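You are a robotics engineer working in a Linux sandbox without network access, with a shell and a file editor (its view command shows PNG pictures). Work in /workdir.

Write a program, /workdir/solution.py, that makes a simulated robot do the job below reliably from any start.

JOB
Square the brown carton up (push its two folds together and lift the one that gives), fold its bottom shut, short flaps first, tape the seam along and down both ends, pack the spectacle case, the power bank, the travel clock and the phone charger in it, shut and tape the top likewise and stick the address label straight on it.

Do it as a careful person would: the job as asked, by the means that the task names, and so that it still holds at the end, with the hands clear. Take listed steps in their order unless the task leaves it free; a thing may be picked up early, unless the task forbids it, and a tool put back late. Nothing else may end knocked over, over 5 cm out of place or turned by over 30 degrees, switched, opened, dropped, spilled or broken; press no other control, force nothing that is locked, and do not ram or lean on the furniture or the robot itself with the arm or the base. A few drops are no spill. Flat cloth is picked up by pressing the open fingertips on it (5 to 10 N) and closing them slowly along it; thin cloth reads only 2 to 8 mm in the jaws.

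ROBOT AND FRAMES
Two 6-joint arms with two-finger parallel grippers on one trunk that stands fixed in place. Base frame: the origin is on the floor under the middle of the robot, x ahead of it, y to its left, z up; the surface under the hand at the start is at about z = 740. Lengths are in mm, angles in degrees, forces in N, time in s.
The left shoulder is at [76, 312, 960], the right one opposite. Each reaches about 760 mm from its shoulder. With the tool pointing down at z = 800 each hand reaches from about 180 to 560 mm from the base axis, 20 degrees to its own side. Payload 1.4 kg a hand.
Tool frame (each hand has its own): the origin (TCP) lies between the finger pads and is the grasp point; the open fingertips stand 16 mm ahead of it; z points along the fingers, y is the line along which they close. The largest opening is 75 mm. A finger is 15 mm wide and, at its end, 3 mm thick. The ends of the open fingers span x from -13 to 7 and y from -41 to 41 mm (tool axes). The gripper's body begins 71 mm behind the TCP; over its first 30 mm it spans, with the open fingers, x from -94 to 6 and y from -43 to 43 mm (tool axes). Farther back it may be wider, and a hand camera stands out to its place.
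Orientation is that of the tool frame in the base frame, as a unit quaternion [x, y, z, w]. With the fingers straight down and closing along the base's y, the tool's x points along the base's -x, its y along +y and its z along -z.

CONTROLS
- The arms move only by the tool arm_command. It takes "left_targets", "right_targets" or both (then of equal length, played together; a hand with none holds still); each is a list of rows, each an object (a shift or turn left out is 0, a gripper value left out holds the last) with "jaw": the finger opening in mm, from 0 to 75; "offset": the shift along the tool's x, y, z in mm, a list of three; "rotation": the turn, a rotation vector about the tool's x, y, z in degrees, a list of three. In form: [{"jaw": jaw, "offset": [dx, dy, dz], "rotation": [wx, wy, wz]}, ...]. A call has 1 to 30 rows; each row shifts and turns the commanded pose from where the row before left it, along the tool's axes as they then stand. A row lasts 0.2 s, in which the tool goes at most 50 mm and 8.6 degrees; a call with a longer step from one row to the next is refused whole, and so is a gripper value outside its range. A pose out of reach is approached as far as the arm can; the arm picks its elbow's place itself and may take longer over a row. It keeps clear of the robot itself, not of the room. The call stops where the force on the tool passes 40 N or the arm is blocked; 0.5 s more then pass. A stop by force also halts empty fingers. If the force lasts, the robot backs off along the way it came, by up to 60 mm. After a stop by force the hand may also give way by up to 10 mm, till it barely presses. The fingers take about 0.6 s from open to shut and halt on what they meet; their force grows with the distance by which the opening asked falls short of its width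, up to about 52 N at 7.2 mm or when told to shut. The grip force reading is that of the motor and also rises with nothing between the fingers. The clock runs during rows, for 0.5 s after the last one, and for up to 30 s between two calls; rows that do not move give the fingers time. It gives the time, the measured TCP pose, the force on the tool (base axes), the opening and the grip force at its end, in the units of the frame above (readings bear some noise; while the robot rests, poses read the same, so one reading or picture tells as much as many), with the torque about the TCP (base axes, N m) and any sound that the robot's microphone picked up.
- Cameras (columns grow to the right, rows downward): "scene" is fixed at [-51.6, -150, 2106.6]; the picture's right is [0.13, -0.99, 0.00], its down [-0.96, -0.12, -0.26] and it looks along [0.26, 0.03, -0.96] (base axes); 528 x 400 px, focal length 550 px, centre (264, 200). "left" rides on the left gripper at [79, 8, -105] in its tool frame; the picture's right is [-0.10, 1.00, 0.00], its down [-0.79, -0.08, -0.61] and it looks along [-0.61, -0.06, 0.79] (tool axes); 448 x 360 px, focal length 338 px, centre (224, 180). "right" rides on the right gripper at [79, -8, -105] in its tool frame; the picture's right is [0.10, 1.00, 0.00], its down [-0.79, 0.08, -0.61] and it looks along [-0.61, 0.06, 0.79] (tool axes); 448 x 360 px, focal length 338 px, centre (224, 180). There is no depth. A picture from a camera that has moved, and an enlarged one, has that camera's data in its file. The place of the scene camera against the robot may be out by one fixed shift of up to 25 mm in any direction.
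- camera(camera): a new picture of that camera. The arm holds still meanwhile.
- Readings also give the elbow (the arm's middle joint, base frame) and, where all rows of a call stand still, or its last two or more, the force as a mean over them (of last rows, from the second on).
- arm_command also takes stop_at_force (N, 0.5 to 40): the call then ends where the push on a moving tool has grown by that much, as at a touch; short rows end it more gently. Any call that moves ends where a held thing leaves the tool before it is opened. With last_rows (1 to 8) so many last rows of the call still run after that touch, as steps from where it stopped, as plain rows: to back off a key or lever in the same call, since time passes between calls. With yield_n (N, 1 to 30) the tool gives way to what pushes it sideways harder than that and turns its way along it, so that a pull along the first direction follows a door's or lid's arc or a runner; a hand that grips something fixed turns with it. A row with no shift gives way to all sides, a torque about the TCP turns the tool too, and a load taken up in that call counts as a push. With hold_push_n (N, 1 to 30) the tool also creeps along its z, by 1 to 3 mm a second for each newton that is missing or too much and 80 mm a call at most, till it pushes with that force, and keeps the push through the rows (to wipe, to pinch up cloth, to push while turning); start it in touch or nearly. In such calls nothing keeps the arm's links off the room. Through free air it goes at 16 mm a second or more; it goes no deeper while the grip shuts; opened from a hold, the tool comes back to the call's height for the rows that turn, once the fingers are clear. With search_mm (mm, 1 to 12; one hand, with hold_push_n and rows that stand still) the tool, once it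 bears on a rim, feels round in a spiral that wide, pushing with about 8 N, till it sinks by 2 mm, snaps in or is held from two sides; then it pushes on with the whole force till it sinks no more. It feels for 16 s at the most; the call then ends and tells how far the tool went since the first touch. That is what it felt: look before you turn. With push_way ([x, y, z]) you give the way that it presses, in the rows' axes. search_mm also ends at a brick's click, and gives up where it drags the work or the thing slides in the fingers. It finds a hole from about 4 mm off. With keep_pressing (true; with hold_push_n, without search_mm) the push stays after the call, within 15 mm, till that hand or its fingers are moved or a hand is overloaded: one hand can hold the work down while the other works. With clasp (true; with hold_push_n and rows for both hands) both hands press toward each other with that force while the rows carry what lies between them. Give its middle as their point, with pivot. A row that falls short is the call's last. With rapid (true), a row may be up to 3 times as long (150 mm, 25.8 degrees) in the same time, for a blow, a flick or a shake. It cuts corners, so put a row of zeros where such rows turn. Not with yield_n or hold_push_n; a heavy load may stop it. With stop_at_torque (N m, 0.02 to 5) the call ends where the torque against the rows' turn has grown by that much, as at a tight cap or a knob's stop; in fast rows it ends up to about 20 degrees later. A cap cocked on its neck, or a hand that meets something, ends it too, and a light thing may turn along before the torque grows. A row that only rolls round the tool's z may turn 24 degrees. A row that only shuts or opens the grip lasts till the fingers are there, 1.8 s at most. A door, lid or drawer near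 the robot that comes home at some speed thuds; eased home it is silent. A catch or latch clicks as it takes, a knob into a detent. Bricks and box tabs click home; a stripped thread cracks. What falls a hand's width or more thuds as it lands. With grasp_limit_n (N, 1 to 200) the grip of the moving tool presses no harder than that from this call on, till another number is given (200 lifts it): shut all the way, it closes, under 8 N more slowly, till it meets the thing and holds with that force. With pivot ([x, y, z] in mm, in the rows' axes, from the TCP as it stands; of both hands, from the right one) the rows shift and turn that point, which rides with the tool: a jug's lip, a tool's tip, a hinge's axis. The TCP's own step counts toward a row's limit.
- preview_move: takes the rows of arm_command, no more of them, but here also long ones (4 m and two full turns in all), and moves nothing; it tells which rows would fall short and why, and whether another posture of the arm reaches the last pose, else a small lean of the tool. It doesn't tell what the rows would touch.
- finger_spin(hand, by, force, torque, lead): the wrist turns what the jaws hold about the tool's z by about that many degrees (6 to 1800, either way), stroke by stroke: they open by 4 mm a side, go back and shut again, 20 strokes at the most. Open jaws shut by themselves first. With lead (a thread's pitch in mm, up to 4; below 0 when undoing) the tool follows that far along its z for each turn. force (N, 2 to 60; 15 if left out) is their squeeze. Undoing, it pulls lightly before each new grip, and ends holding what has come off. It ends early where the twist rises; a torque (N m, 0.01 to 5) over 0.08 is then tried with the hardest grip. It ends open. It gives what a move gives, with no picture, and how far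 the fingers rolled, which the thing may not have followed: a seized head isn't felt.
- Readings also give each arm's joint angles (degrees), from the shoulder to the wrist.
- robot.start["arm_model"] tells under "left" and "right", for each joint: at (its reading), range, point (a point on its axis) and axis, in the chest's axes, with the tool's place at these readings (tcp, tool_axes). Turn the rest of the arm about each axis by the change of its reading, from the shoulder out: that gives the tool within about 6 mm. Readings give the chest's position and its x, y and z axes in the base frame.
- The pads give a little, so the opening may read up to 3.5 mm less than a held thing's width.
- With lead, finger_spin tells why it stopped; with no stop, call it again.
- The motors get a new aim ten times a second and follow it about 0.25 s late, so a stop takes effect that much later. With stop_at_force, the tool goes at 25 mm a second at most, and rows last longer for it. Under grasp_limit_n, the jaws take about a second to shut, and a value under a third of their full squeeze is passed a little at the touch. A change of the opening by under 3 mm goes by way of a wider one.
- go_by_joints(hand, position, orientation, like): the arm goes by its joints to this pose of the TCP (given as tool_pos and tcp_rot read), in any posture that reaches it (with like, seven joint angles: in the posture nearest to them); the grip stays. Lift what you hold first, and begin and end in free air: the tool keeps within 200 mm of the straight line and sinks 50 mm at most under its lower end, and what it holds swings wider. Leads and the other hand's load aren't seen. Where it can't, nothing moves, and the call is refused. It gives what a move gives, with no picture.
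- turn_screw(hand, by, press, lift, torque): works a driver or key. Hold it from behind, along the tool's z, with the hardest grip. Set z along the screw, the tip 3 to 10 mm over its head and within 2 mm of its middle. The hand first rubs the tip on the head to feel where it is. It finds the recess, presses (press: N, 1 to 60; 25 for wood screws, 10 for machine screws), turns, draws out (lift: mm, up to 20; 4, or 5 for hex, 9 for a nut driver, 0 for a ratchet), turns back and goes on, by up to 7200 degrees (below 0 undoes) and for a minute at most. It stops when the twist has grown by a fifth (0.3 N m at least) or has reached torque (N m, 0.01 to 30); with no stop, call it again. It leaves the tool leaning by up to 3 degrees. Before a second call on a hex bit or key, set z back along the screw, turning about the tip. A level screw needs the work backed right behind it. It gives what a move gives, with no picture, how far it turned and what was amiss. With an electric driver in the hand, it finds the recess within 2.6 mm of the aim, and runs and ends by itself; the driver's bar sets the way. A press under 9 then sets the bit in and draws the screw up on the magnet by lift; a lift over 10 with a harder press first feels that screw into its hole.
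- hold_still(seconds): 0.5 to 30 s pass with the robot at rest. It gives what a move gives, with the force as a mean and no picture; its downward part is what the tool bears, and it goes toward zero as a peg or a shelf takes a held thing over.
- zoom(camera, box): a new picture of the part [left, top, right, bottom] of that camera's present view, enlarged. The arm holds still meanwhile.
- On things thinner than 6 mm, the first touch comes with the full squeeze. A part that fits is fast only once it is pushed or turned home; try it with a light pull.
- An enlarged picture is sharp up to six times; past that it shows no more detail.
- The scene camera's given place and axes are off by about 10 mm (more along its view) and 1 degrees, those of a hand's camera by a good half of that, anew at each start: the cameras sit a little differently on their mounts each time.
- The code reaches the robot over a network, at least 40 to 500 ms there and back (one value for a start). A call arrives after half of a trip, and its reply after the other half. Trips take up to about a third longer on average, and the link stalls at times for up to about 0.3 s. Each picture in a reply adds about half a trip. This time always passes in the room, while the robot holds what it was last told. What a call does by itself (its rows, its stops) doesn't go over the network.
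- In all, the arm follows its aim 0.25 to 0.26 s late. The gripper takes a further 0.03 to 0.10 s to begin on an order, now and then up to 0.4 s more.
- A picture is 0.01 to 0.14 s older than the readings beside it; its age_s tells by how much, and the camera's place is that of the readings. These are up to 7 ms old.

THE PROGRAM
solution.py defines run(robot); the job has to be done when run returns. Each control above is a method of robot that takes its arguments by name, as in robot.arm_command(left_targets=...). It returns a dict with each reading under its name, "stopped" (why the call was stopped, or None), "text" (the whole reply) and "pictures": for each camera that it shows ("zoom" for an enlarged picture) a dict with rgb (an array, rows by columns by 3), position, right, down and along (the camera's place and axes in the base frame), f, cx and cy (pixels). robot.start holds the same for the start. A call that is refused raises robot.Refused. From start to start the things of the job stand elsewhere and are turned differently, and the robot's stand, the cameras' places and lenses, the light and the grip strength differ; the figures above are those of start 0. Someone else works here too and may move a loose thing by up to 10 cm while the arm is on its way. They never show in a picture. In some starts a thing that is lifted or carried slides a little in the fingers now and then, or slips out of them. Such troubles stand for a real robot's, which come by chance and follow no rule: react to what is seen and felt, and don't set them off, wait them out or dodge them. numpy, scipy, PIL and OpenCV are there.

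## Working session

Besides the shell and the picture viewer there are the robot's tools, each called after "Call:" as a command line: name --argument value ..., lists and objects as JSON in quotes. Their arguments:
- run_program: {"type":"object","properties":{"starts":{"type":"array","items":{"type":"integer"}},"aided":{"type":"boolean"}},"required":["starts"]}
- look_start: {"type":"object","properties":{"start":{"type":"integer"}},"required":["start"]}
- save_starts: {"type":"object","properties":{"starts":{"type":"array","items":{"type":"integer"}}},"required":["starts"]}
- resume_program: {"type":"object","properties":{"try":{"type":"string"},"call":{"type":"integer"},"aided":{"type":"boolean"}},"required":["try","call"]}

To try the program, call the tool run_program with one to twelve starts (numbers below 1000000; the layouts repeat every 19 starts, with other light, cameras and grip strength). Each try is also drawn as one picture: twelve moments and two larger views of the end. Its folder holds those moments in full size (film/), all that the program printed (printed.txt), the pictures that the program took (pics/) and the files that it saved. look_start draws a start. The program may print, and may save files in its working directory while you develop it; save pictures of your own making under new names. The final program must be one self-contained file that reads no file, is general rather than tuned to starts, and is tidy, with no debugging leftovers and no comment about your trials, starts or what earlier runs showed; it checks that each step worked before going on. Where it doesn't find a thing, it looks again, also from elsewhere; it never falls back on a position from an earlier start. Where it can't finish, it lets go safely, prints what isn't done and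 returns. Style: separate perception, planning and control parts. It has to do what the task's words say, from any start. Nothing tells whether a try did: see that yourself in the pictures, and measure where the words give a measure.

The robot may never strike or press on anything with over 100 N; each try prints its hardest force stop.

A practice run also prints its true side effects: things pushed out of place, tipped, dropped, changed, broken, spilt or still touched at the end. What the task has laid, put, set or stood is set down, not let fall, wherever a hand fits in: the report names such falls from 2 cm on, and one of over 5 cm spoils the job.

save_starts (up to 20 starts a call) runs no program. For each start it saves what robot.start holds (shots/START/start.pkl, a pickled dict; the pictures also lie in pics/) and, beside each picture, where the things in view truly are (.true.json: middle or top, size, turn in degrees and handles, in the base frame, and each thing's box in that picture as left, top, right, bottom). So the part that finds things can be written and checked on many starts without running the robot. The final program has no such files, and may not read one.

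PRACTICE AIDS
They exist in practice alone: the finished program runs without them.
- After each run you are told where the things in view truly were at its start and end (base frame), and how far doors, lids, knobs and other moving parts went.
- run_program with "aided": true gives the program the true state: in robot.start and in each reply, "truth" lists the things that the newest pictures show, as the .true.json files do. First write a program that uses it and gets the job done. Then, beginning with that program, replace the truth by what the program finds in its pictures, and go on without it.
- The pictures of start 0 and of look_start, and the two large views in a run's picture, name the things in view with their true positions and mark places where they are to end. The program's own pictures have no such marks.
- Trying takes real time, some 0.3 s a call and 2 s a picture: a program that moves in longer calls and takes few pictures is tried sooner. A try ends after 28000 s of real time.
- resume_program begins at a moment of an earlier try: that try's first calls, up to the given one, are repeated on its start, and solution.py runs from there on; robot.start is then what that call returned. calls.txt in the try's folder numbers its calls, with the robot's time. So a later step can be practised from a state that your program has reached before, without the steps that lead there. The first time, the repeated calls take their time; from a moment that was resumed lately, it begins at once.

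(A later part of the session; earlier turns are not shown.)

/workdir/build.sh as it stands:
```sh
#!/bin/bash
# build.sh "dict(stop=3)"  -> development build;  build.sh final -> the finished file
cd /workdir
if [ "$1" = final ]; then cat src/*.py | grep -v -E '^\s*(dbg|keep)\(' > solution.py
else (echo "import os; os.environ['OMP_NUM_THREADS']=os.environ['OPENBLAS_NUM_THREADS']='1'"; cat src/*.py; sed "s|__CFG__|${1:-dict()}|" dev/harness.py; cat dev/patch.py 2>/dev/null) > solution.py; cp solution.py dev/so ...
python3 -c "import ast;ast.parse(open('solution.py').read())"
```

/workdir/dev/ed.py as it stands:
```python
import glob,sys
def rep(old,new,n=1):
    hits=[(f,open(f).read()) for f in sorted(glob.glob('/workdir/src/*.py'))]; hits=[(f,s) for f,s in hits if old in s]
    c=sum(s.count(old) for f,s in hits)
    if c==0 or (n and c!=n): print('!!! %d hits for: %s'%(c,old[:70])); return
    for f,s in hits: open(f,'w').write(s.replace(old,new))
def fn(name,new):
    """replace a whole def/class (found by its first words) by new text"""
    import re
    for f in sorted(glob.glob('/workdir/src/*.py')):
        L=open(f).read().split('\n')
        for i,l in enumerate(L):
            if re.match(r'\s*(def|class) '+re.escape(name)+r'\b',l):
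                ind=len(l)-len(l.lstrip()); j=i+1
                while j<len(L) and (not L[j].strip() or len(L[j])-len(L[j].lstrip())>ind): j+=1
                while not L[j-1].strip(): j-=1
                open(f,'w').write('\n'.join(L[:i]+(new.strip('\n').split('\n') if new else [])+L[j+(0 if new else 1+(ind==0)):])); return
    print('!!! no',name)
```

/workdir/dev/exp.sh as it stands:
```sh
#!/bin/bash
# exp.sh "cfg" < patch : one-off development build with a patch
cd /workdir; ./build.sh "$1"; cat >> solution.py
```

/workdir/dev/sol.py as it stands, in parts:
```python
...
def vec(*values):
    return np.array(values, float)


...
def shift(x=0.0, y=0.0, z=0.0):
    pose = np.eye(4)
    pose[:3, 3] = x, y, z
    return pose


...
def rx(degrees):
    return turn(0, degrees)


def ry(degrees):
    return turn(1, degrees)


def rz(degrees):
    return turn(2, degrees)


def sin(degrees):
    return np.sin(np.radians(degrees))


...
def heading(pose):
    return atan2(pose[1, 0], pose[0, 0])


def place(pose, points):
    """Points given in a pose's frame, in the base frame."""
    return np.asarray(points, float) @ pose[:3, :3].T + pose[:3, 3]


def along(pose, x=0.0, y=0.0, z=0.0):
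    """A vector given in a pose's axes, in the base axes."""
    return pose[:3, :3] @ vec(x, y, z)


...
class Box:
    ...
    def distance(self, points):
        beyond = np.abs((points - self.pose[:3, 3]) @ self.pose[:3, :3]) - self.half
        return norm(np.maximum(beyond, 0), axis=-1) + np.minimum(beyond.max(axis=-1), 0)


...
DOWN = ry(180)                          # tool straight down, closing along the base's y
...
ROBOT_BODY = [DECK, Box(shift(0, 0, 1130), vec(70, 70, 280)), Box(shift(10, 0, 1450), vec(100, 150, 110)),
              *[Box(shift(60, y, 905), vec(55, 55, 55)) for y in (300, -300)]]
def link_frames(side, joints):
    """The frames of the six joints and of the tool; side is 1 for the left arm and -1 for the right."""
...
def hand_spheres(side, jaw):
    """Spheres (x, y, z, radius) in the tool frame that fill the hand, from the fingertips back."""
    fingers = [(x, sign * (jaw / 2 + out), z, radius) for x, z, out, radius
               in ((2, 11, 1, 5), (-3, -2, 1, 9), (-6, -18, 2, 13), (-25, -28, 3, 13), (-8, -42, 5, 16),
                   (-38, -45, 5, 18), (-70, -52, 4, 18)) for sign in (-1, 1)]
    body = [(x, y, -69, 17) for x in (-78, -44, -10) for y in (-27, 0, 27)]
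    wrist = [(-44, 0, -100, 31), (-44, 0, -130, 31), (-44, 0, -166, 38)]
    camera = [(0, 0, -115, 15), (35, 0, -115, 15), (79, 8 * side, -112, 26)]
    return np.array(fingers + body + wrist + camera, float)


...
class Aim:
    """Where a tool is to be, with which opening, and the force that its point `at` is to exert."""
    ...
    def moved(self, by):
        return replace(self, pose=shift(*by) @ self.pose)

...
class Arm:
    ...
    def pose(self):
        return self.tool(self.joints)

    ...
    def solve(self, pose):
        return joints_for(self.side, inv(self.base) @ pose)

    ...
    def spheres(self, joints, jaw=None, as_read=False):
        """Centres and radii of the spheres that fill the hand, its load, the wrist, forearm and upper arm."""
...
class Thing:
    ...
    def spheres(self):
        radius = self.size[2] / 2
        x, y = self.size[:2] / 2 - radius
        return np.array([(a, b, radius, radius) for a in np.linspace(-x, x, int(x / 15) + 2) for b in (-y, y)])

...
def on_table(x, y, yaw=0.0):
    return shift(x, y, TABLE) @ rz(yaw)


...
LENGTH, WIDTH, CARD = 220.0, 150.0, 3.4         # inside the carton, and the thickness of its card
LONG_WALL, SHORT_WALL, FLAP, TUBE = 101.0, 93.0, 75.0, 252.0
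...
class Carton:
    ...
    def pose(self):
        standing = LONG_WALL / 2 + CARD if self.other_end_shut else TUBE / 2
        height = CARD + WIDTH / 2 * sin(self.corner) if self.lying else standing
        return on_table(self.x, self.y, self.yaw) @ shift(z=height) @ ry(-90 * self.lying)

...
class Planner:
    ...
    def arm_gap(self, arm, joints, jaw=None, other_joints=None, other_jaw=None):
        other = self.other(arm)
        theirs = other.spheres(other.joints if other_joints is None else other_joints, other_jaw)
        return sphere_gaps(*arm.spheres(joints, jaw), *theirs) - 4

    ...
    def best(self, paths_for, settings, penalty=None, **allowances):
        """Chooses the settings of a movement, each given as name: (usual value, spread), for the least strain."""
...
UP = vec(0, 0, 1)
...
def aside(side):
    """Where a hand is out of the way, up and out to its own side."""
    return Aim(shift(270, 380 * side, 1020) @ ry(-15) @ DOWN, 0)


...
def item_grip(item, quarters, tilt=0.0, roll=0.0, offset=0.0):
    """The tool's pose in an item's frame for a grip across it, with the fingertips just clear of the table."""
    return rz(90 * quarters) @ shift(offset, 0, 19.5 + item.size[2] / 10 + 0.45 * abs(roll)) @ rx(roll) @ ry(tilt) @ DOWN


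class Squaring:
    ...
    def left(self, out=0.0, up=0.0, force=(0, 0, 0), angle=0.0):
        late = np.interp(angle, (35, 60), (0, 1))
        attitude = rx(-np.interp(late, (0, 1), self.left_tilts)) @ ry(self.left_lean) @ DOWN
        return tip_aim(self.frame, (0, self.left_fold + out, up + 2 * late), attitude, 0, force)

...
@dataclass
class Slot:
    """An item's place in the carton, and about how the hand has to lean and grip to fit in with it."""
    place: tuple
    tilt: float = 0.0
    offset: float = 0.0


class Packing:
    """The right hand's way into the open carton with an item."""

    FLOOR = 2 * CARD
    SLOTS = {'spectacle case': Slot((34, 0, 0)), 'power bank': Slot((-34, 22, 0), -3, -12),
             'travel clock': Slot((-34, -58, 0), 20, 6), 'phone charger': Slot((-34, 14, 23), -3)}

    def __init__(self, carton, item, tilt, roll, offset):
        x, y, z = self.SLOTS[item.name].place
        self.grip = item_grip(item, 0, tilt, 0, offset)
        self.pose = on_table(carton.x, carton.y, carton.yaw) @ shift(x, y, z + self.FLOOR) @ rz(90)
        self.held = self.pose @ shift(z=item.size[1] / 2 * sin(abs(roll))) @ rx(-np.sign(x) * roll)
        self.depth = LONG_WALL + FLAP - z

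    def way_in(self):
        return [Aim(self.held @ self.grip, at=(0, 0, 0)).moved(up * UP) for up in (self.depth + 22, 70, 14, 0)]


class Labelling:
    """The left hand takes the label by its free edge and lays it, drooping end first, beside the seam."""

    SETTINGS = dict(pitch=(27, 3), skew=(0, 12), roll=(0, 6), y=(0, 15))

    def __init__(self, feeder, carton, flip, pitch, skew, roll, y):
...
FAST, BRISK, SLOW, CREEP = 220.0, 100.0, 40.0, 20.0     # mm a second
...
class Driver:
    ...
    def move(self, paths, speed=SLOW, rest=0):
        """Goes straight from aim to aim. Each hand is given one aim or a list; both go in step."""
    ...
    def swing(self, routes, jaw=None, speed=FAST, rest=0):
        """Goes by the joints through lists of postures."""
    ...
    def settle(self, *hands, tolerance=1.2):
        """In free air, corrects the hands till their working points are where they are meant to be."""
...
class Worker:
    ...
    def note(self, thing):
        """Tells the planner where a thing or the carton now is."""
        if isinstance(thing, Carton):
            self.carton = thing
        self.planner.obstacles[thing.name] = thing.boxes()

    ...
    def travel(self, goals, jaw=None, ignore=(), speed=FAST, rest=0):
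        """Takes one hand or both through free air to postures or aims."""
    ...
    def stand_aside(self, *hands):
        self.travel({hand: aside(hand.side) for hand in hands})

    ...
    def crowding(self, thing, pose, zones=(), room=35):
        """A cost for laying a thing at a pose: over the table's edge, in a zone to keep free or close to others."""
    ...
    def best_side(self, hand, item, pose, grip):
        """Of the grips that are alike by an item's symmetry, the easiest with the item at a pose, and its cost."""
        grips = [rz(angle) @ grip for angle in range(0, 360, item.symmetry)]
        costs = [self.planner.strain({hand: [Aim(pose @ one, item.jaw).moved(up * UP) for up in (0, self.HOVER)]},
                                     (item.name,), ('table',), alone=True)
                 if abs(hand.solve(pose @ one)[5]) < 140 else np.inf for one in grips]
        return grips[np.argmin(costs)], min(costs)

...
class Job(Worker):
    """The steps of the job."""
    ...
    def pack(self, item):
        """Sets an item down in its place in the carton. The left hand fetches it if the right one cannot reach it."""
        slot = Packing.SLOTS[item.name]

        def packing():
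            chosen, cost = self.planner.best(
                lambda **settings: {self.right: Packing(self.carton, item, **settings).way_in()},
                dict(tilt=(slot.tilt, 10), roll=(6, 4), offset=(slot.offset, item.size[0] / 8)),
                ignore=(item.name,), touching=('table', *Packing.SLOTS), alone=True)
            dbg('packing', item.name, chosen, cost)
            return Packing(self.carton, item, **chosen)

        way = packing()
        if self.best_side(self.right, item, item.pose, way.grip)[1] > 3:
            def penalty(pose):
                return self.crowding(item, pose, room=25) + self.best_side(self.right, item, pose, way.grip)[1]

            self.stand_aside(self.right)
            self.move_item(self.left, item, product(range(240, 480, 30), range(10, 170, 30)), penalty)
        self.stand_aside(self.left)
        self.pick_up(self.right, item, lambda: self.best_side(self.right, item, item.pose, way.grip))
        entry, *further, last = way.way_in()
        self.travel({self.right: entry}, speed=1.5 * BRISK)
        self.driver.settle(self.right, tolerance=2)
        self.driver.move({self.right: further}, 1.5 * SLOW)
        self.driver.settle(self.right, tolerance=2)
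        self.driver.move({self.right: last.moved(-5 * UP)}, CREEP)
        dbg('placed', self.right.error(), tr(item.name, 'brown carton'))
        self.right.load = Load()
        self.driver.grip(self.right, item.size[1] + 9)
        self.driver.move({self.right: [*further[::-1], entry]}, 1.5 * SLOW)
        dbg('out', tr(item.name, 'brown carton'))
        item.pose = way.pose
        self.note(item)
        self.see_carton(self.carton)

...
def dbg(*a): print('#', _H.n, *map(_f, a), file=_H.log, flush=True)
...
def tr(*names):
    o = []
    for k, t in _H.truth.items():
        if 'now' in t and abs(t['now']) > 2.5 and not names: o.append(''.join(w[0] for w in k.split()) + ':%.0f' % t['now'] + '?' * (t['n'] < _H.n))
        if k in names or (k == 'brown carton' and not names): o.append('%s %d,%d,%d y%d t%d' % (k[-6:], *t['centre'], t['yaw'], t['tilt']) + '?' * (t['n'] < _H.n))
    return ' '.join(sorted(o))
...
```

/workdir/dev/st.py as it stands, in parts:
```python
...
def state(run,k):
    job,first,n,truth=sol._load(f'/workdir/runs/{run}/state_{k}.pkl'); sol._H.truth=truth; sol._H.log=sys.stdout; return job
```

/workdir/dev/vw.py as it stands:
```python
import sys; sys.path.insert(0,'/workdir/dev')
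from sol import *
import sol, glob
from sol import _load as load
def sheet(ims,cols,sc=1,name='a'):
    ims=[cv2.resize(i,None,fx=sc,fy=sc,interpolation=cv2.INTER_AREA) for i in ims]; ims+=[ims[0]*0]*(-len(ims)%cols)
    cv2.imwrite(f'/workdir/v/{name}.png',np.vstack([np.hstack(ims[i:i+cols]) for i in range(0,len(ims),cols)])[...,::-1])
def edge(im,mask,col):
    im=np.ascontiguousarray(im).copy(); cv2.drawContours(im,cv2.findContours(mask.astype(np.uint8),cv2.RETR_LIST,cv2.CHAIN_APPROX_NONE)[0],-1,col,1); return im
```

```bash
cd /workdir && ./build.sh && cat dev/st.py && dev/py <<'EOF'
job=state('076_start9',12)
print(job.carton, job.station)
for it in job.items: print(it.name, it.pose[:2,3], heading(it.pose))
R=job.right; F=on_table(job.carton.x,job.carton.y,1.5)
for cam in (1,-1):
  for name,x,y,z,roll,tilt in (('entry',0,0,215,0,0),('entry',10,0,215,10,0),('mid',0,6,40,0,0),('far',40,6,36,18,0),('near',-28,6,40,-9,0),('clock',40,-35,36,18,20),('clockentry',10,-35,215,8,20),('nearclock',-28,-35,36,-9,20)):
    # cam=+1: camera to +y
    P=F@shift(x,-cam*y,z)@ry(-roll)@rz(-90*cam)@ry(tilt)@DOWN
    q=R.solve(P); fr=link_frames(-1,q)
    m=place(inv(F)@fr[3],[(74,0,0),(74,0,95),(74+31,0,95)])
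    print(cam,name,q-R.offsets,'cam',place(inv(F)@P,(100,0,-105)),'motor',m.ravel())
EOF
```

```text
import sys; sys.path.insert(0,'/workdir/dev')
from vw import *
def state(run,k):
    job,first,n,truth=sol._load(f'/workdir/runs/{run}/state_{k}.pkl'); sol._H.truth=truth; sol._H.log=sys.stdout; return job
Carton(x=np.float64(404.58566874102655), y=np.float64(-123.10296634903278), yaw=np.float64(0.44242408244237363), corner=np.float64(89.275486363318), flaps=(np.float64(0.0), np.float64(0.0), np.float64(0.0), np.float64(0.0)), lying=False, other_end_shut=True) (np.float64(404.4746103406784), -122.0, 1.5)
spectacle case [219.8 193.2] 60.06014944955187
power bank [329.5 309.3] 43.772697086619274
travel clock [380.4 221.6] 25.280670004150235
phone charger [498.  238.9] -68.24439319358953
1 entry [ 22.1  19.4  88.7  70.5  92.  112.1] cam [ -0. 100. 320.] motor [-10.2 -41.  372.1  78.8  -7.7 372.1  78.8  -7.7 341.1]
1 entry [ 23.2  13.   97.9  58.5  95.6 112.9] cam [ -8.2 100.  318.4] motor [-29.1 -41.  369.6  58.1  -6.4 384.9  62.7  -4.6 354.4]
1 mid [ 21.2  34.  110.4  34.3  92.  111.2] cam [ -0.  94. 145.] motor [-10.2 -47.  197.1  79.3 -15.1 197.1  79.3 -15.1 166.1]
1 far [ 21.8  31.3 120.1  10.3  98.1 110.9] cam [  7.6  94.  135.9] motor [-21.6 -47.  185.   63.6 -15.5 212.7  72.1 -12.4 183. ]
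1 near [ 21.3  35.9 107.8  43.4  89.  111.1] cam [-11.6  94.  143.7] motor [-12.2 -47.  195.1  76.2 -15.3 181.   71.9 -16.8 150.4]
1 clock [ 19.3  35.4 121.9  -1.7  78.3 109. ] cam [ -1.1  93.1 162.4] motor [-13.9 -60.2 161.1  69.3 -33.5 198.4  80.9 -29.8 169.9]
1 clockentry [ 19.6  13.3 103.4  48.1  75.5 110.3] cam [ -8.5  93.1 346.6] motor [-19.9 -60.2 345.7  67.8 -31.6 368.5  74.9 -29.3 338.4]
1 nearclock [ 19.4  37.6 113.4  29.8  70.2 110.7] cam [ -7.2  93.1 167.2] motor [-16.1 -60.2 166.3  74.2 -31.  162.7  73.1 -31.4 131.8]
-1 entry [ 33.9  28.6  75.5  74.5  92.  -56. ] cam [  -0. -100.  320.] motor [-10.2  47.  372.1  70.   97.9 372.1  70.   97.9 341.1]
-1 entry [ 35.4  22.4  85.3  62.6  97.5 -54.9] cam [  -8.2 -100.   318.4] motor [-29.1  47.  369.6  48.9  99.4 383.3  52.7 101.9 352.7]
-1 mid [ 34.6  41.7  96.4  40.6  92.  -55.3] cam [ -0. -94. 145.] motor [-10.2  53.  197.1  69.4 104.9 197.1  69.4 104.9 166.1]
-1 far [ 35.5  38.7 106.1  18.7 101.9 -55.7] cam [  7.6 -94.  135.9] motor [-21.6  53.  185.   54.4 104.3 209.7  61.1 108.8 179.7]
-1 near [ 34.8  43.4  93.8  49.   87.1 -55.5] cam [-11.6 -94.  143.7] motor [-12.2  53.  195.1  66.6 104.6 182.6  63.2 102.4 151.9]
-1 clock [ 36.5  46.6  97.1  32.2 118.5 -50.9] cam [ -1.1 -93.1 162.4] motor [-13.9  66.2 161.1  63.9 120.6 165.6  65.1 121.4 134.6]
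-1 clockentry [ 36.9  31.4  77.3  75.6 112.7 -50.6] cam [ -8.5 -93.1 346.6] motor [-19.9  66.2 345.7  57.2 121.  336.3  54.7 119.3 305.5]
-1 nearclock [ 36.6  50.9  88.2  58.4 103.2 -53. ] cam [ -7.2 -93.1 167.2] motor [-16.1  66.2 166.3  57.4 117.9 135.6  49.2 112.2 106.3]
```

```bash
cd /workdir && dev/exp.sh "dict(stop=13)" <<'EOF'
def patch(job):
    def pack(self, item):
        R=self.right; move=self.driver.move; F=on_table(self.carton.x,self.carton.y,self.carton.yaw)
        def A(x,y,z,roll=0,tilt=0,jaw=60): return Aim(F@shift(x,y,z)@ry(-roll)@rz(-88)@ry(tilt)@DOWN,jaw,at=(0,0,0))
        def go(*a,**k):
            move({R:A(*a,**k)},CREEP); dbg(a,place(inv(F),R.pose[:3,3]),tr())
        self.stand_aside(self.left)
        self.travel({R:A(0,-6,215)},60)
        self.driver.settle(R)
        move({R:A(0,-6,100)}); self.driver.settle(R); go(0,-6,50); self.driver.settle(R); go(0,-6,50)
        for x in (-15,-22,-29,-36,-43): go(x,-6,50)
        for x in (0,8,15,22,29,36): go(x,-6,50)
        go(0,-6,50)
        for z in (44,38,32,27): go(5,-6,z)
        go(0,-6,45)
        for y in (-12,-18,-24,-30): go(0,y,45)
        for y in (-12,-6,0,6,12,18): go(0,y,45)
    Job.pack=pack
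EOF
```

```text
(no output)
```

Call:
resume_program --try "076_start9" --call 244 --aided true

```text
start 9: the program ran to its end; ended at 638 s after 35 calls; force stops 0; side effects: lost carton left top is still touched; picture: runs/077_start9/film.png
truly, at the start (base frame, mm): spectacle case middle [219.0, 194.0, 757.0], turned 149.0 degrees; brown carton inside top [295.0, -145.0, 818.0], turned -90.0 degrees; power bank middle [363.0, 45.0, 751.0], turned 102.0 degrees; travel clock middle [380.0, 220.0, 753.0], turned 115.0 degrees; phone charger middle [497.0, 243.0, 754.0], turned 21.0 degrees; address label middle [510.0, 120.0, 815.0], turned -90.0 degrees; brown carton left bottom flap middle [255.0, -110.0, 748.0], turned to 0.0 degrees (shut 90.0, open 0.0); brown carton left wall middle [340.0, -110.0, 748.0], turned to 2.0 degrees (shut 90.0, open 0.0); brown carton front bottom flap middle [251.0, -145.0, 742.0], turned to 0.0 degrees (shut 90.0, open 0.0); brown carton left top flap middle [425.0, -110.0, 748.0], turned to 0.0 degrees (shut 90.0, open 0.0); brown carton back wall middle [340.0, -295.0, 751.0], turned to 178.0 degrees (shut 90.0, open 0.0); brown carton back bottom flap middle [251.0, -295.0, 751.0], turned to 0.0 degrees (shut 90.0, open 0.0); brown carton front top flap middle [429.0, -145.0, 742.0], turned to 0.0 degrees (shut 90.0, open 0.0); brown carton back top flap middle [429.0, -295.0, 751.0], turned to 0.0 degrees (shut 90.0, open 0.0); carton leaflet middle [569.0, -210.0, 883.0], turned -90.0 degrees; label feeder middle [536.0, 120.0, 777.0], turned -90.0 degrees
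truly, at the end (base frame, mm): brown carton middle [485.0, -119.0, 792.0], turned -90.0 degrees; spectacle case middle [219.0, 194.0, 757.0], turned 149.0 degrees; brown carton inside top [409.0, -119.0, 748.0], turned -90.0 degrees; power bank middle [327.0, 312.0, 751.0], turned 134.0 degrees; travel clock middle [380.0, 220.0, 753.0], turned 115.0 degrees; phone charger middle [497.0, 243.0, 754.0], turned 21.0 degrees; address label middle [510.0, 120.0, 815.0], turned -90.0 degrees; brown carton back bottom flap middle [370.0, -116.0, 742.0], turned to 90.0 degrees (shut 90.0, open 0.0); brown carton front bottom flap middle [447.0, -119.0, 742.0], turned to 90.4 degrees (shut 90.0, open 0.0); brown carton back wall middle [332.0, -116.0, 792.0], turned to 88.8 degrees (shut 90.0, open 0.0); brown carton left bottom flap middle [407.0, -44.0, 747.0], turned to 91.4 degrees (shut 90.0, open 0.0); brown carton right bottom flap middle [410.0, -191.0, 748.0], turned to 94.2 degrees (shut 90.0, open 0.0); brown carton left wall middle [408.0, -6.0, 792.0], turned to 91.2 degrees (shut 90.0, open 0.0); brown carton right wall middle [409.0, -229.0, 792.0], turned to 91.2 degrees (shut 90.0, open 0.0); brown carton back top flap middle [332.0, -116.0, 881.0], turned to 0.8 degrees (shut 90.0, open 0.0); brown carton front top flap middle [485.0, -119.0, 881.0], turned to 0.5 degrees (shut 90.0, open 0.0)
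truly, parts that move: brown carton left bottom flap turns from 90 (shut) to 0 (open) degrees: 0 at the start, 0 to 93.4 on the way, 91.4 at the end; brown carton left wall turns from 90 (shut) to 0 (open) degrees: 2 at the start, 2 to 91.2 on the way, 91.2 at the end; brown carton front bottom flap turns from 90 (shut) to 0 (open) degrees: 0 at the start, 0 to 90.6 on the way, 90.4 at the end; brown carton left top flap turns from 90 (shut) to 0 (open) degrees: 0 at the start, -1.7 to 1.1 on the way, -1.6 at the end; brown carton back wall turns from 90 (shut) to 0 (open) degrees: 178 at the start, 88.8 to 178 on the way, 88.8 at the end; brown carton back bottom flap turns from 90 (shut) to 0 (open) degrees: 0 at the start, 0 to 90.3 on the way, 90 at the end; brown carton front top flap turns from 90 (shut) to 0 (open) degrees: 0 at the start, 0 to 0.6 on the way, 0.5 at the end; brown carton back top flap turns from 90 (shut) to 0 (open) degrees: 0 at the start, 0 to 0.8 on the way, 0.8 at the end
13@279 real 92 cpu 1
```

```bash
cd /workdir && dev/l
```

```text
== runs/077_start9
# 250 (0, -6, 50) [-0.8 -5.7 49.6] bbf:90 carton 480,-126,792 y-89 t90 fbf:90 lw:91
# 251 (0, -6, 50) [-0.8 -5.7 49.6] bbf:90 carton 480,-126,792 y-89 t90 fbf:90 lw:91
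# 252 (-15, -6, 50) [-15.2 -7.3 49.6] bbf:90 carton 480,-126,792 y-89 t90 fbf:90 lw:91
# 253 (-22, -6, 50) [-19.9 -7.2 51. ] bbf:90 carton 480,-126,792 y-90 t90 fbf:90 lw:91
# 254 (-29, -6, 50) [-26. -6.5 51. ] bbf:90 carton 473,-127,792 y-90 t90 fbf:90 lw:91
# 255 (-36, -6, 50) [-33.8 -5.9 51.1] bbf:90 carton 466,-129,792 y-91 t90 fbf:90 lw:91
# 256 (-43, -6, 50) [-40.1 -6.1 50.8] bbf:90 carton 459,-130,792 y-91 t90 fbf:90 lw:91
# 257 (0, -6, 50) [-0.8 -7.7 48.7] bbf:90 carton 463,-129,792 y-90 t90 fbf:90 lw:91
# 258 (8, -6, 50) [6.4 -8.4 48.5] bbf:90 carton 468,-129,792 y-88 t90 fbf:90 lw:91
# 259 (15, -6, 50) [13.6 -9.3 48.7] bbf:90 carton 475,-129,792 y-88 t90 fbf:90 lw:91
# 260 (22, -6, 50) [19.8 -8.5 48.4] bbf:90 carton 481,-128,792 y-88 t90 fbf:90 lw:91
# 261 (29, -6, 50) [27.4 -9. 47.8] bbf:90 carton 489,-128,792 y-88 t90 fbf:90 lw:91
# 262 (36, -6, 50) [33.2 -8.4 48.4] bbf:90 carton 492,-128,792 y-88 t88 fbf:90 lw:91
# 263 (0, -6, 50) [0.4 -7.5 49.9] bbf:90 carton 490,-128,792 y-88 t90 fbf:90 lw:91
# 264 (5, -6, 44) [4.3 -8.6 42.7] bbf:90 carton 490,-128,792 y-88 t90 fbf:90 lw:91
# 265 (5, -6, 38) [7.2 -7.5 38.1] bbf:90 carton 490,-128,792 y-88 t90 fbf:90 lw:91
# 266 (5, -6, 32) [12.4 -5.9 36.7] bbf:90 carton 491,-128,792 y-88 t89 fbf:90 lw:91
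# 267 (5, -6, 27) [17.6 -4.8 35.4] bbf:90 carton 491,-128,792 y-88 t89 fbf:90 lw:91
268 arm r[406,-128,784] w60 bbf:90 carton 491,-128,792 y-88 t90 fbf:90 lw:91 !! the right forearm leant on something, up to 4 N
# 268 (0, -6, 45) [0.1 -6.3 45. ] bbf:90 carton 491,-128,792 y-88 t90 fbf:90 lw:91
# 269 (0, -12, 45) [1.2 -13.3 44.5] bbf:90 carton 491,-128,792 y-88 t90 fbf:90 lw:91
# 270 (0, -18, 45) [0.9 -20. 44.6] bbf:90 carton 491,-128,792 y-88 t90 fbf:90 lw:91
# 271 (0, -24, 45) [0.5 -26. 45.3] bbf:90 carton 490,-134,792 y-88 t90 fbf:90 lw:91
# 272 (0, -30, 45) [1.4 -31.8 45.3] bbf:90 carton 489,-139,792 y-87 t90 fbf:90 lw:91
# 273 (0, -12, 45) [-2.2 -14.4 45.1] bbf:90 carton 489,-139,792 y-87 t90 fbf:90 lw:91
# 274 (0, -6, 45) [-2. -8.4 44.4] bbf:90 carton 489,-139,792 y-87 t90 fbf:90 lw:91
# 275 (0, 0, 45) [-0.9 -2.6 44.2] bbf:90 carton 488,-135,792 y-88 t90 fbf:90 lw:91
# 276 (0, 6, 45) [-1.2 4.1 44.1] bbf:90 carton 487,-130,792 y-89 t90 fbf:90 lw:91
# 277 (0, 12, 45) [-0.3 10.7 44.7] bbf:90 carton 486,-125,792 y-89 t90 fbf:90 lw:91
# 278 (0, 18, 45) [-0.2 17. 44.1] bbf:90 carton 485,-119,792 y-90 t90 fbf:90 lw:91
```

```bash
cd /workdir
python3 - <<'EOF'
import sys; sys.path.insert(0,'dev')
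from ed import *
fn('Slot','''
class Slot:
    """An item's place in the carton, and how the hand has to grip it and lean to fit in with it."""
    place: tuple
    offset: float
    tilt: float = 0.0
    roll: float = 0.0
''')
fn('Packing','''
class Packing:
    """The right hand's way into the open carton with an item. The slots are clear of the short flaps' swing."""

    FLOOR = 2 * CARD + 0.6
    SLOTS = {'spectacle case': Slot((43, 0, 0), 7, roll=17), 'power bank': Slot((-21, -37, 0), -25, -4),
             'travel clock': Slot((-20, 48, 0), 13, 17), 'phone charger': Slot((-19, -12, 23), -4)}

    def __init__(self, carton, item, yaw):
        slot = self.SLOTS[item.name]
        self.grip = item_grip(item, 0, slot.tilt, 0, slot.offset)
        frame = on_table(carton.x, carton.y, carton.yaw) @ shift(z=self.FLOOR)
        self.pose = frame @ shift(*slot.place) @ rz(yaw - 90)
        self.held = self.pose @ shift(z=0.4 * item.size[1] * sin(slot.roll)) @ rx(slot.roll)
        self.inward = along(frame, -14 * np.sign(slot.place[0]), 8 - slot.tilt)
        self.heights = vec(LONG_WALL + FLAP + 18, 75, 48) - slot.place[2]

    def aim(self, up, off_the_walls=False):
        return Aim(self.held @ self.grip, at=(0, 0, 0)).moved(up * UP + off_the_walls * self.inward)

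    def way_in(self):
        return [self.aim(up, off) for up, off in zip(self.heights, (True, True, False))]
''')
rep('''        slot = Packing.SLOTS[item.name]

        def packing():
            chosen, cost = self.planner.best(
                lambda **settings: {self.right: Packing(self.carton, item, **settings).way_in()},
                dict(tilt=(slot.tilt, 10), roll=(6, 4), offset=(slot.offset, item.size[0] / 8)),
                ignore=(item.name,), touching=('table', *Packing.SLOTS), alone=True)
            dbg('packing', item.name, chosen, cost)
            return Packing(self.carton, item, **chosen)

        way = packing()
''','''        chosen, cost = self.planner.best(lambda yaw: {self.right: Packing(self.carton, item, yaw).way_in()},
                                         dict(yaw=(0, 2.5)), ignore=('carton', *Packing.SLOTS), alone=True)
        dbg('packing', item.name, chosen, cost)
        way = Packing(self.carton, item, **chosen)
''')
rep('''        entry, *further, last = way.way_in()
''','''        entry, *further = way.way_in()
''')
rep('''        self.driver.move({self.right: last.moved(-5 * UP)}, CREEP)
''','''        self.driver.move({self.right: way.aim(-5)}, 1.5 * CREEP)
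''')
rep('''item.size[1] + 9)''','''item.size[1] + 7)''')
EOF
./build.sh "dict(stop=16)"
```

```text
(no output)
```

Call:
resume_program --try "076_start9" --call 244 --aided true

```text
start 9: the program ran to its end; ended at 636 s after 22 calls; force stops 0; side effects: none; picture: runs/078_start9/film.png
truly, at the start (base frame, mm): spectacle case middle [219.0, 194.0, 757.0], turned 149.0 degrees; brown carton inside top [295.0, -145.0, 818.0], turned -90.0 degrees; power bank middle [363.0, 45.0, 751.0], turned 102.0 degrees; travel clock middle [380.0, 220.0, 753.0], turned 115.0 degrees; phone charger middle [497.0, 243.0, 754.0], turned 21.0 degrees; address label middle [510.0, 120.0, 815.0], turned -90.0 degrees; brown carton left bottom flap middle [255.0, -110.0, 748.0], turned to 0.0 degrees (shut 90.0, open 0.0); brown carton left wall middle [340.0, -110.0, 748.0], turned to 2.0 degrees (shut 90.0, open 0.0); brown carton front bottom flap middle [251.0, -145.0, 742.0], turned to 0.0 degrees (shut 90.0, open 0.0); brown carton left top flap middle [425.0, -110.0, 748.0], turned to 0.0 degrees (shut 90.0, open 0.0); brown carton back wall middle [340.0, -295.0, 751.0], turned to 178.0 degrees (shut 90.0, open 0.0); brown carton back bottom flap middle [251.0, -295.0, 751.0], turned to 0.0 degrees (shut 90.0, open 0.0); brown carton front top flap middle [429.0, -145.0, 742.0], turned to 0.0 degrees (shut 90.0, open 0.0); brown carton back top flap middle [429.0, -295.0, 751.0], turned to 0.0 degrees (shut 90.0, open 0.0); carton leaflet middle [569.0, -210.0, 883.0], turned -90.0 degrees; label feeder middle [536.0, 120.0, 777.0], turned -90.0 degrees
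truly, at the end (base frame, mm): brown carton middle [480.0, -126.0, 792.0], turned -89.0 degrees; spectacle case middle [238.0, 42.0, 757.0], turned -1.0 degrees; brown carton inside top [404.0, -127.0, 748.0], turned -89.0 degrees; power bank middle [327.0, 312.0, 751.0], turned 134.0 degrees; travel clock middle [380.0, 220.0, 753.0], turned 115.0 degrees; phone charger middle [497.0, 243.0, 754.0], turned 21.0 degrees; address label middle [510.0, 120.0, 815.0], turned -90.0 degrees; brown carton left wall middle [402.0, -13.0, 792.0], turned to 91.2 degrees (shut 90.0, open 0.0); brown carton left top flap middle [402.0, -14.0, 877.0], turned to 1.1 degrees (shut 90.0, open 0.0); brown carton back wall middle [327.0, -124.0, 792.0], turned to 88.8 degrees (shut 90.0, open 0.0); brown carton left bottom flap middle [402.0, -51.0, 747.0], turned to 92.4 degrees (shut 90.0, open 0.0); brown carton back top flap middle [327.0, -124.0, 881.0], turned to 0.8 degrees (shut 90.0, open 0.0); brown carton back bottom flap middle [365.0, -124.0, 742.0], turned to 90.1 degrees (shut 90.0, open 0.0); brown carton front bottom flap middle [442.0, -126.0, 742.0], turned to 90.5 degrees (shut 90.0, open 0.0); brown carton right bottom flap middle [405.0, -199.0, 749.0], turned to 95.2 degrees (shut 90.0, open 0.0); brown carton front top flap middle [480.0, -126.0, 881.0], turned to 0.3 degrees (shut 90.0, open 0.0)
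truly, parts that move: brown carton left bottom flap turns from 90 (shut) to 0 (open) degrees: 0 at the start, 0 to 92.4 on the way, 92.4 at the end; brown carton left wall turns from 90 (shut) to 0 (open) degrees: 2 at the start, 2 to 91.2 on the way, 91.2 at the end; brown carton front bottom flap turns from 90 (shut) to 0 (open) degrees: 0 at the start, 0 to 90.5 on the way, 90.5 at the end; brown carton left top flap turns from 90 (shut) to 0 (open) degrees: 0 at the start, 0 to 1.1 on the way, 1.1 at the end; brown carton back wall turns from 90 (shut) to 0 (open) degrees: 178 at the start, 88.8 to 178 on the way, 88.8 at the end; brown carton back bottom flap turns from 90 (shut) to 0 (open) degrees: 0 at the start, 0 to 90.1 on the way, 90.1 at the end; brown carton front top flap turns from 90 (shut) to 0 (open) degrees: 0 at the start, 0 to 0.3 on the way, 0.3 at the end; brown carton back top flap turns from 90 (shut) to 0 (open) degrees: 0 at the start, 0 to 0.8 on the way, 0.8 at the end
FAIL 12 packing the spectacle case 266 Setback('an arm fell short of its way')
real 43 cpu 11
```

```bash
cd /workdir && dev/l
```

```text
== runs/078_start9
# 244 packing spectacle case {yaw=1.4} 1.2 
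# 245 shift plan spectacle case [1.9 1.9 38.9 39.2]
# 247 spot spectacle case 1.0 222,199/60 err 2.6,4.7/0.6
# 253 grasp [-2. -0.8 0.4]
# 265 spot spectacle case 0.9 233,48/-91 err -4.8,5.8/0.3
266 arm r[231,61,818] w75 bbf:90 carton 480,-126,792 y-89 t90 fbf:90 lw:91 !! right hand out of reach, approached as far as the arm can: row 2 (row 2: the arm would meet 
```

```bash
cd /workdir && grep -E "^26[4-6]" runs/078_start9/log.txt | cut -c1-500; dev/py <<'EOF'
job=state('076_start9',12)
R=job.right; it=job.items[0]; it.pose=on_table(233,48,-91); job.note(it)
way=Packing(job.carton,it,1.4)
g,c=job.best_side(R,it,it.pose,way.grip); print(c)
for up in (70,50,38,0):
    P=shift(z=up)@it.pose@g; q=R.solve(P); C,r=R.spheres(q,75,as_read=True)
    d=np.array([b.distance(C)-r for b in ROBOT_BODY]); i,j=np.unravel_index(d[:,:-3].argmin(),d[:,:-3].shape)
    print(up,q,P[:3,0],i,j,d[i,j],C[j],r[j], job.planner.arm_gap(R,q,75,job.left.solve(aside(1).pose)))
print(R.base[:3,3],R.offsets,job.left.base[:3,3],job.left.offsets)
EOF
```

```text
264 arm r[238,54,835] w75 bbf:90 bw:89 carton 480,-126,792 y-89 t90 fbf:90 lbf:92 lw:91 rbf:95 rw:91? 
266 arm r[231,61,818] w75 bbf:90 bw:89 carton 480,-126,792 y-89 t90 fbf:90 lbf:92 lw:91 rbf:95 rw:91? !! right hand out of reach, approached as far as the arm can: row 2 (row 2: the arm would meet the robot's body; short by 15.0 mm and 0.0 degrees)
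3.2775139186135998
70 [ 67.8  42.5  82.3  55.2  90.  -21.2] [-0. -1. -0.] 0 11 7.072659462810904 [181.   96.5 868.7] 18.0 132.88518514312224
50 [ 67.8  44.3  84.   51.7  90.  -21.2] [-0. -1. -0.] 0 11 2.996007223496747 [181.   96.5 848.7] 18.0 138.08038626379604
38 [ 67.8  45.5  84.9  49.6  90.  -21.2] [-0. -1. -0.] 0 11 2.996007223496747 [181.   96.5 836.7] 18.0 141.86810860469677
0 [ 67.8  49.8  86.7  43.5  90.  -21.2] [-0. -1. -0.] 0 11 2.996007223496804 [181.   96.5 798.7] 18.0 154.00698245108146
[10.3 -2.7  9.2] [-0.   0.6 -0.   0.7 -2.  -1.6] [-5.6  2.5  6.9] [-0.  -0.1  0.3 -2.8  0.2  1.3]
```

View /workdir/runs/078_start9/film.png

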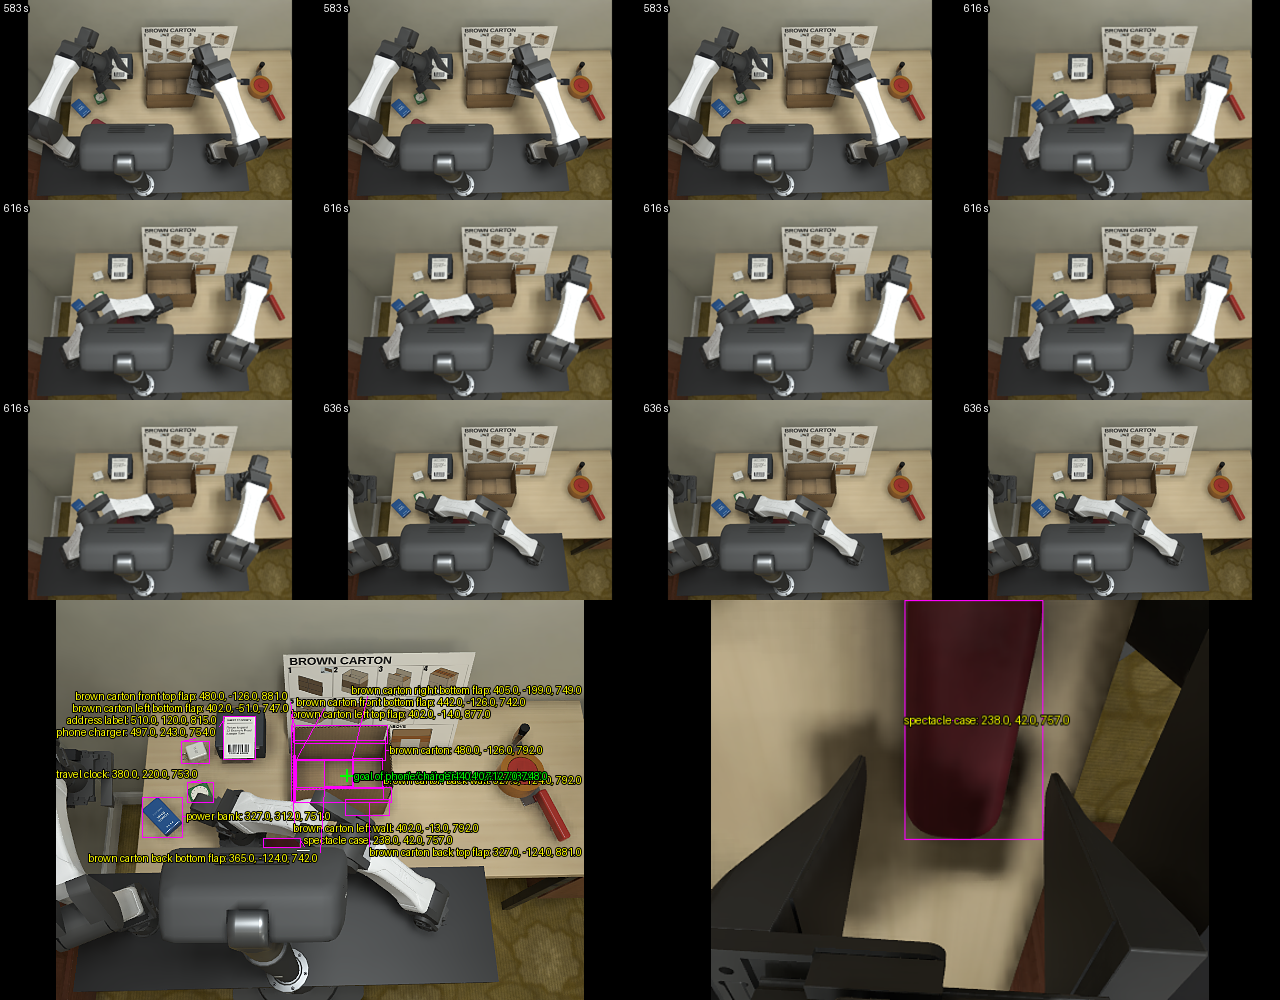

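```bash
cd /workdir && python3 - <<'EOF'
import sys; sys.path.insert(0,'dev')
from ed import *
rep('''(-25, -28, 3, 13), (-8, -42, 5, 16),
                   (-38, -45, 5, 18), (-70, -52, 4, 18))''','''(-25, -28, 3, 13), (-8, -48, 7, 17),
                   (-42, -49, 6, 18), (-79, -55, 9, 17))''')
rep('''                return self.crowding(item, pose, room=25) + self.best_side(self.right, item, pose, way.grip)[1]
''','''                return (self.crowding(item, pose, room=25) + self.best_side(self.right, item, pose, way.grip)[1]
                        + (norm(pose[:2, 3] - (320, 70)) / 60) ** 2)
''')
EOF
./build.sh "dict(stop=16)"
```

```text
(no output)
```

Call:
resume_program --try "076_start9" --call 244 --aided true

```text
start 9: the program ran to its end; ended at 680 s after 44 calls; force stops 0; side effects: none; picture: runs/079_start9/film.png
truly, at the start (base frame, mm): spectacle case middle [219.0, 194.0, 757.0], turned 149.0 degrees; brown carton inside top [295.0, -145.0, 818.0], turned -90.0 degrees; power bank middle [363.0, 45.0, 751.0], turned 102.0 degrees; travel clock middle [380.0, 220.0, 753.0], turned 115.0 degrees; phone charger middle [497.0, 243.0, 754.0], turned 21.0 degrees; address label middle [510.0, 120.0, 815.0], turned -90.0 degrees; brown carton left bottom flap middle [255.0, -110.0, 748.0], turned to 0.0 degrees (shut 90.0, open 0.0); brown carton left wall middle [340.0, -110.0, 748.0], turned to 2.0 degrees (shut 90.0, open 0.0); brown carton front bottom flap middle [251.0, -145.0, 742.0], turned to 0.0 degrees (shut 90.0, open 0.0); brown carton left top flap middle [425.0, -110.0, 748.0], turned to 0.0 degrees (shut 90.0, open 0.0); brown carton back wall middle [340.0, -295.0, 751.0], turned to 178.0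 degrees (shut 90.0, open 0.0); brown carton back bottom flap middle [251.0, -295.0, 751.0], turned to 0.0 degrees (shut 90.0, open 0.0); brown carton front top flap middle [429.0, -145.0, 742.0], turned to 0.0 degrees (shut 90.0, open 0.0); brown carton back top flap middle [429.0, -295.0, 751.0], turned to 0.0 degrees (shut 90.0, open 0.0); carton leaflet middle [569.0, -210.0, 883.0], turned -90.0 degrees; label feeder middle [536.0, 120.0, 777.0], turned -90.0 degrees
truly, at the end (base frame, mm): brown carton middle [486.0, -125.0, 792.0], turned -89.0 degrees; spectacle case middle [444.0, -125.0, 765.0], turned 1.0 degrees; brown carton inside top [409.0, -127.0, 748.0], turned -89.0 degrees; power bank middle [242.0, 273.0, 751.0], turned 137.0 degrees; travel clock middle [380.0, 220.0, 753.0], turned 115.0 degrees; phone charger middle [497.0, 243.0, 754.0], turned 21.0 degrees; address label middle [510.0, 120.0, 815.0], turned -90.0 degrees; brown carton right top flap middle [412.0, -237.0, 877.0], turned to 0.0 degrees (shut 90.0, open 0.0); label feeder middle [536.0, 120.0, 777.0], turned -90.0 degrees; brown carton back top flap middle [333.0, -126.0, 881.0], turned to 0.8 degrees (shut 90.0, open 0.0); brown carton right wall middle [412.0, -237.0, 792.0], turned to 91.2 degrees (shut 90.0, open 0.0); brown carton left wall middle [406.0, -14.0, 792.0], turned to 91.2 degrees (shut 90.0, open 0.0); brown carton left top flap middle [406.0, -14.0, 877.0], turned to 1.1 degrees (shut 90.0, open 0.0); brown carton back wall middle [332.0, -126.0, 792.0], turned to 88.8 degrees (shut 90.0, open 0.0); red tape gun middle [384.0, -601.0, 769.0], turned 19.0 degrees; brown carton right bottom flap middle [412.0, -199.0, 746.0], turned to 90.1 degrees (shut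 90.0, open 0.0)
truly, parts that move: brown carton left bottom flap turns from 90 (shut) to 0 (open) degrees: 0 at the start, 0 to 92.4 on the way, 90.1 at the end; brown carton left wall turns from 90 (shut) to 0 (open) degrees: 2 at the start, 2 to 91.2 on the way, 91.2 at the end; brown carton front bottom flap turns from 90 (shut) to 0 (open) degrees: 0 at the start, 0 to 90.5 on the way, 90.4 at the end; brown carton left top flap turns from 90 (shut) to 0 (open) degrees: 0 at the start, 0 to 1.1 on the way, 1.1 at the end; brown carton back wall turns from 90 (shut) to 0 (open) degrees: 178 at the start, 88.8 to 178 on the way, 88.8 at the end; brown carton back bottom flap turns from 90 (shut) to 0 (open) degrees: 0 at the start, 0 to 90.1 on the way, 90.1 at the end; brown carton front top flap turns from 90 (shut) to 0 (open) degrees: 0 at the start, 0 to 0.3 on the way, 0.3 at the end; brown carton back top flap turns from 90 (shut) to 0 (open) degrees: 0 at the start, 0 to 0.8 on the way, 0.8 at the end
13@276 FAIL 13 packing the power bank 288 Setback('the power bank was not gripped')
real 73 cpu 16
```

```bash
cd /workdir && dev/l
```

```text
== runs/079_start9
# 244 packing spectacle case {yaw=1.4} 1.2 
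# 245 shift plan spectacle case [2. 1.9 47. 47.2]
# 247 spot spectacle case 1.0 222,199/60 err 2.7,4.7/0.7
# 251 grasp [-0.3 0.5 -0.5]
# 262 spot spectacle case 1.0 319,66/45 err -2.9,1.6/0.1
# 264 grasp [-1.9 0.1 0.4]
# 270 placed [1.3 1.4 5. ] carton 480,-126,792 y-89 t90 e case 445,-125,773 y2 t20
# 272 out carton 486,-125,792 y-89 t90 e case 444,-125,765 y1 t0
# 275 carton 0.8 410,-124/1.9 c89.3 f[0 0 0 0] err [0.4 2.6 1.9] | bbf:90? carton 486,-125,792 y-89 t90 fbf:90? lw:91
# 276 packing power bank {yaw=1.2} 0.9 
# 277 shift plan power bank [0.1 0. ]
# 279 spot power bank 0.9 329,316/44 err 1.8,4.3/0.3
# 284 grasp [-0.8 -0.2 -1.3]
```

```bash
cd /workdir && grep -E "^(26[6-9]|27[0-2]|28[0-8]) " runs/079_start9/log.txt | sed -E 's/ (bw|rw|lbf|rbf|bbf|fbf|lw):[0-9]+\??//g' | cut -c1-200
```

```text
266 arm r[320,77,836] w52 carton 480,-126,792 y-89 t90 
267 arm r[428,-124,973] w52 carton 480,-126,792 y-89 t90 
268 arm r[441,-131,823] w52 carton 480,-126,792 y-89 t90 
269 arm r[442,-128,825] w52 carton 480,-126,792 y-89 t90 
270 arm r[446,-126,778] w52 carton 480,-126,792 y-89 t90 
271 arm r[447,-126,780] w59 carton 486,-125,792 y-89 t90 
272 arm r[425,-122,972] w59 carton 486,-125,792 y-89 t90 
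280 arm l[325,314,796] w75 carton 486,-125,792 y-89 t90 
281 arm l[329,313,800] w75 carton 486,-125,792 y-89 t90 
282 arm l[328,314,799] w75 carton 486,-125,792 y-89 t90 
283 arm l[326,314,758] w75 carton 486,-125,792 y-89 t90 
284 arm l[328,312,760] w75 carton 486,-125,792 y-89 t90 
285 arm l[328,312,760] w0 carton 486,-125,792 y-89 t90 
286 arm l[330,312,759] w0 carton 486,-125,792 y-89 t90 
287 arm l[331,311,759] w75 carton 486,-125,792 y-89 t90 
288 arm l[328,311,829] w75 carton 486,-125,792 y-89 t90 
```

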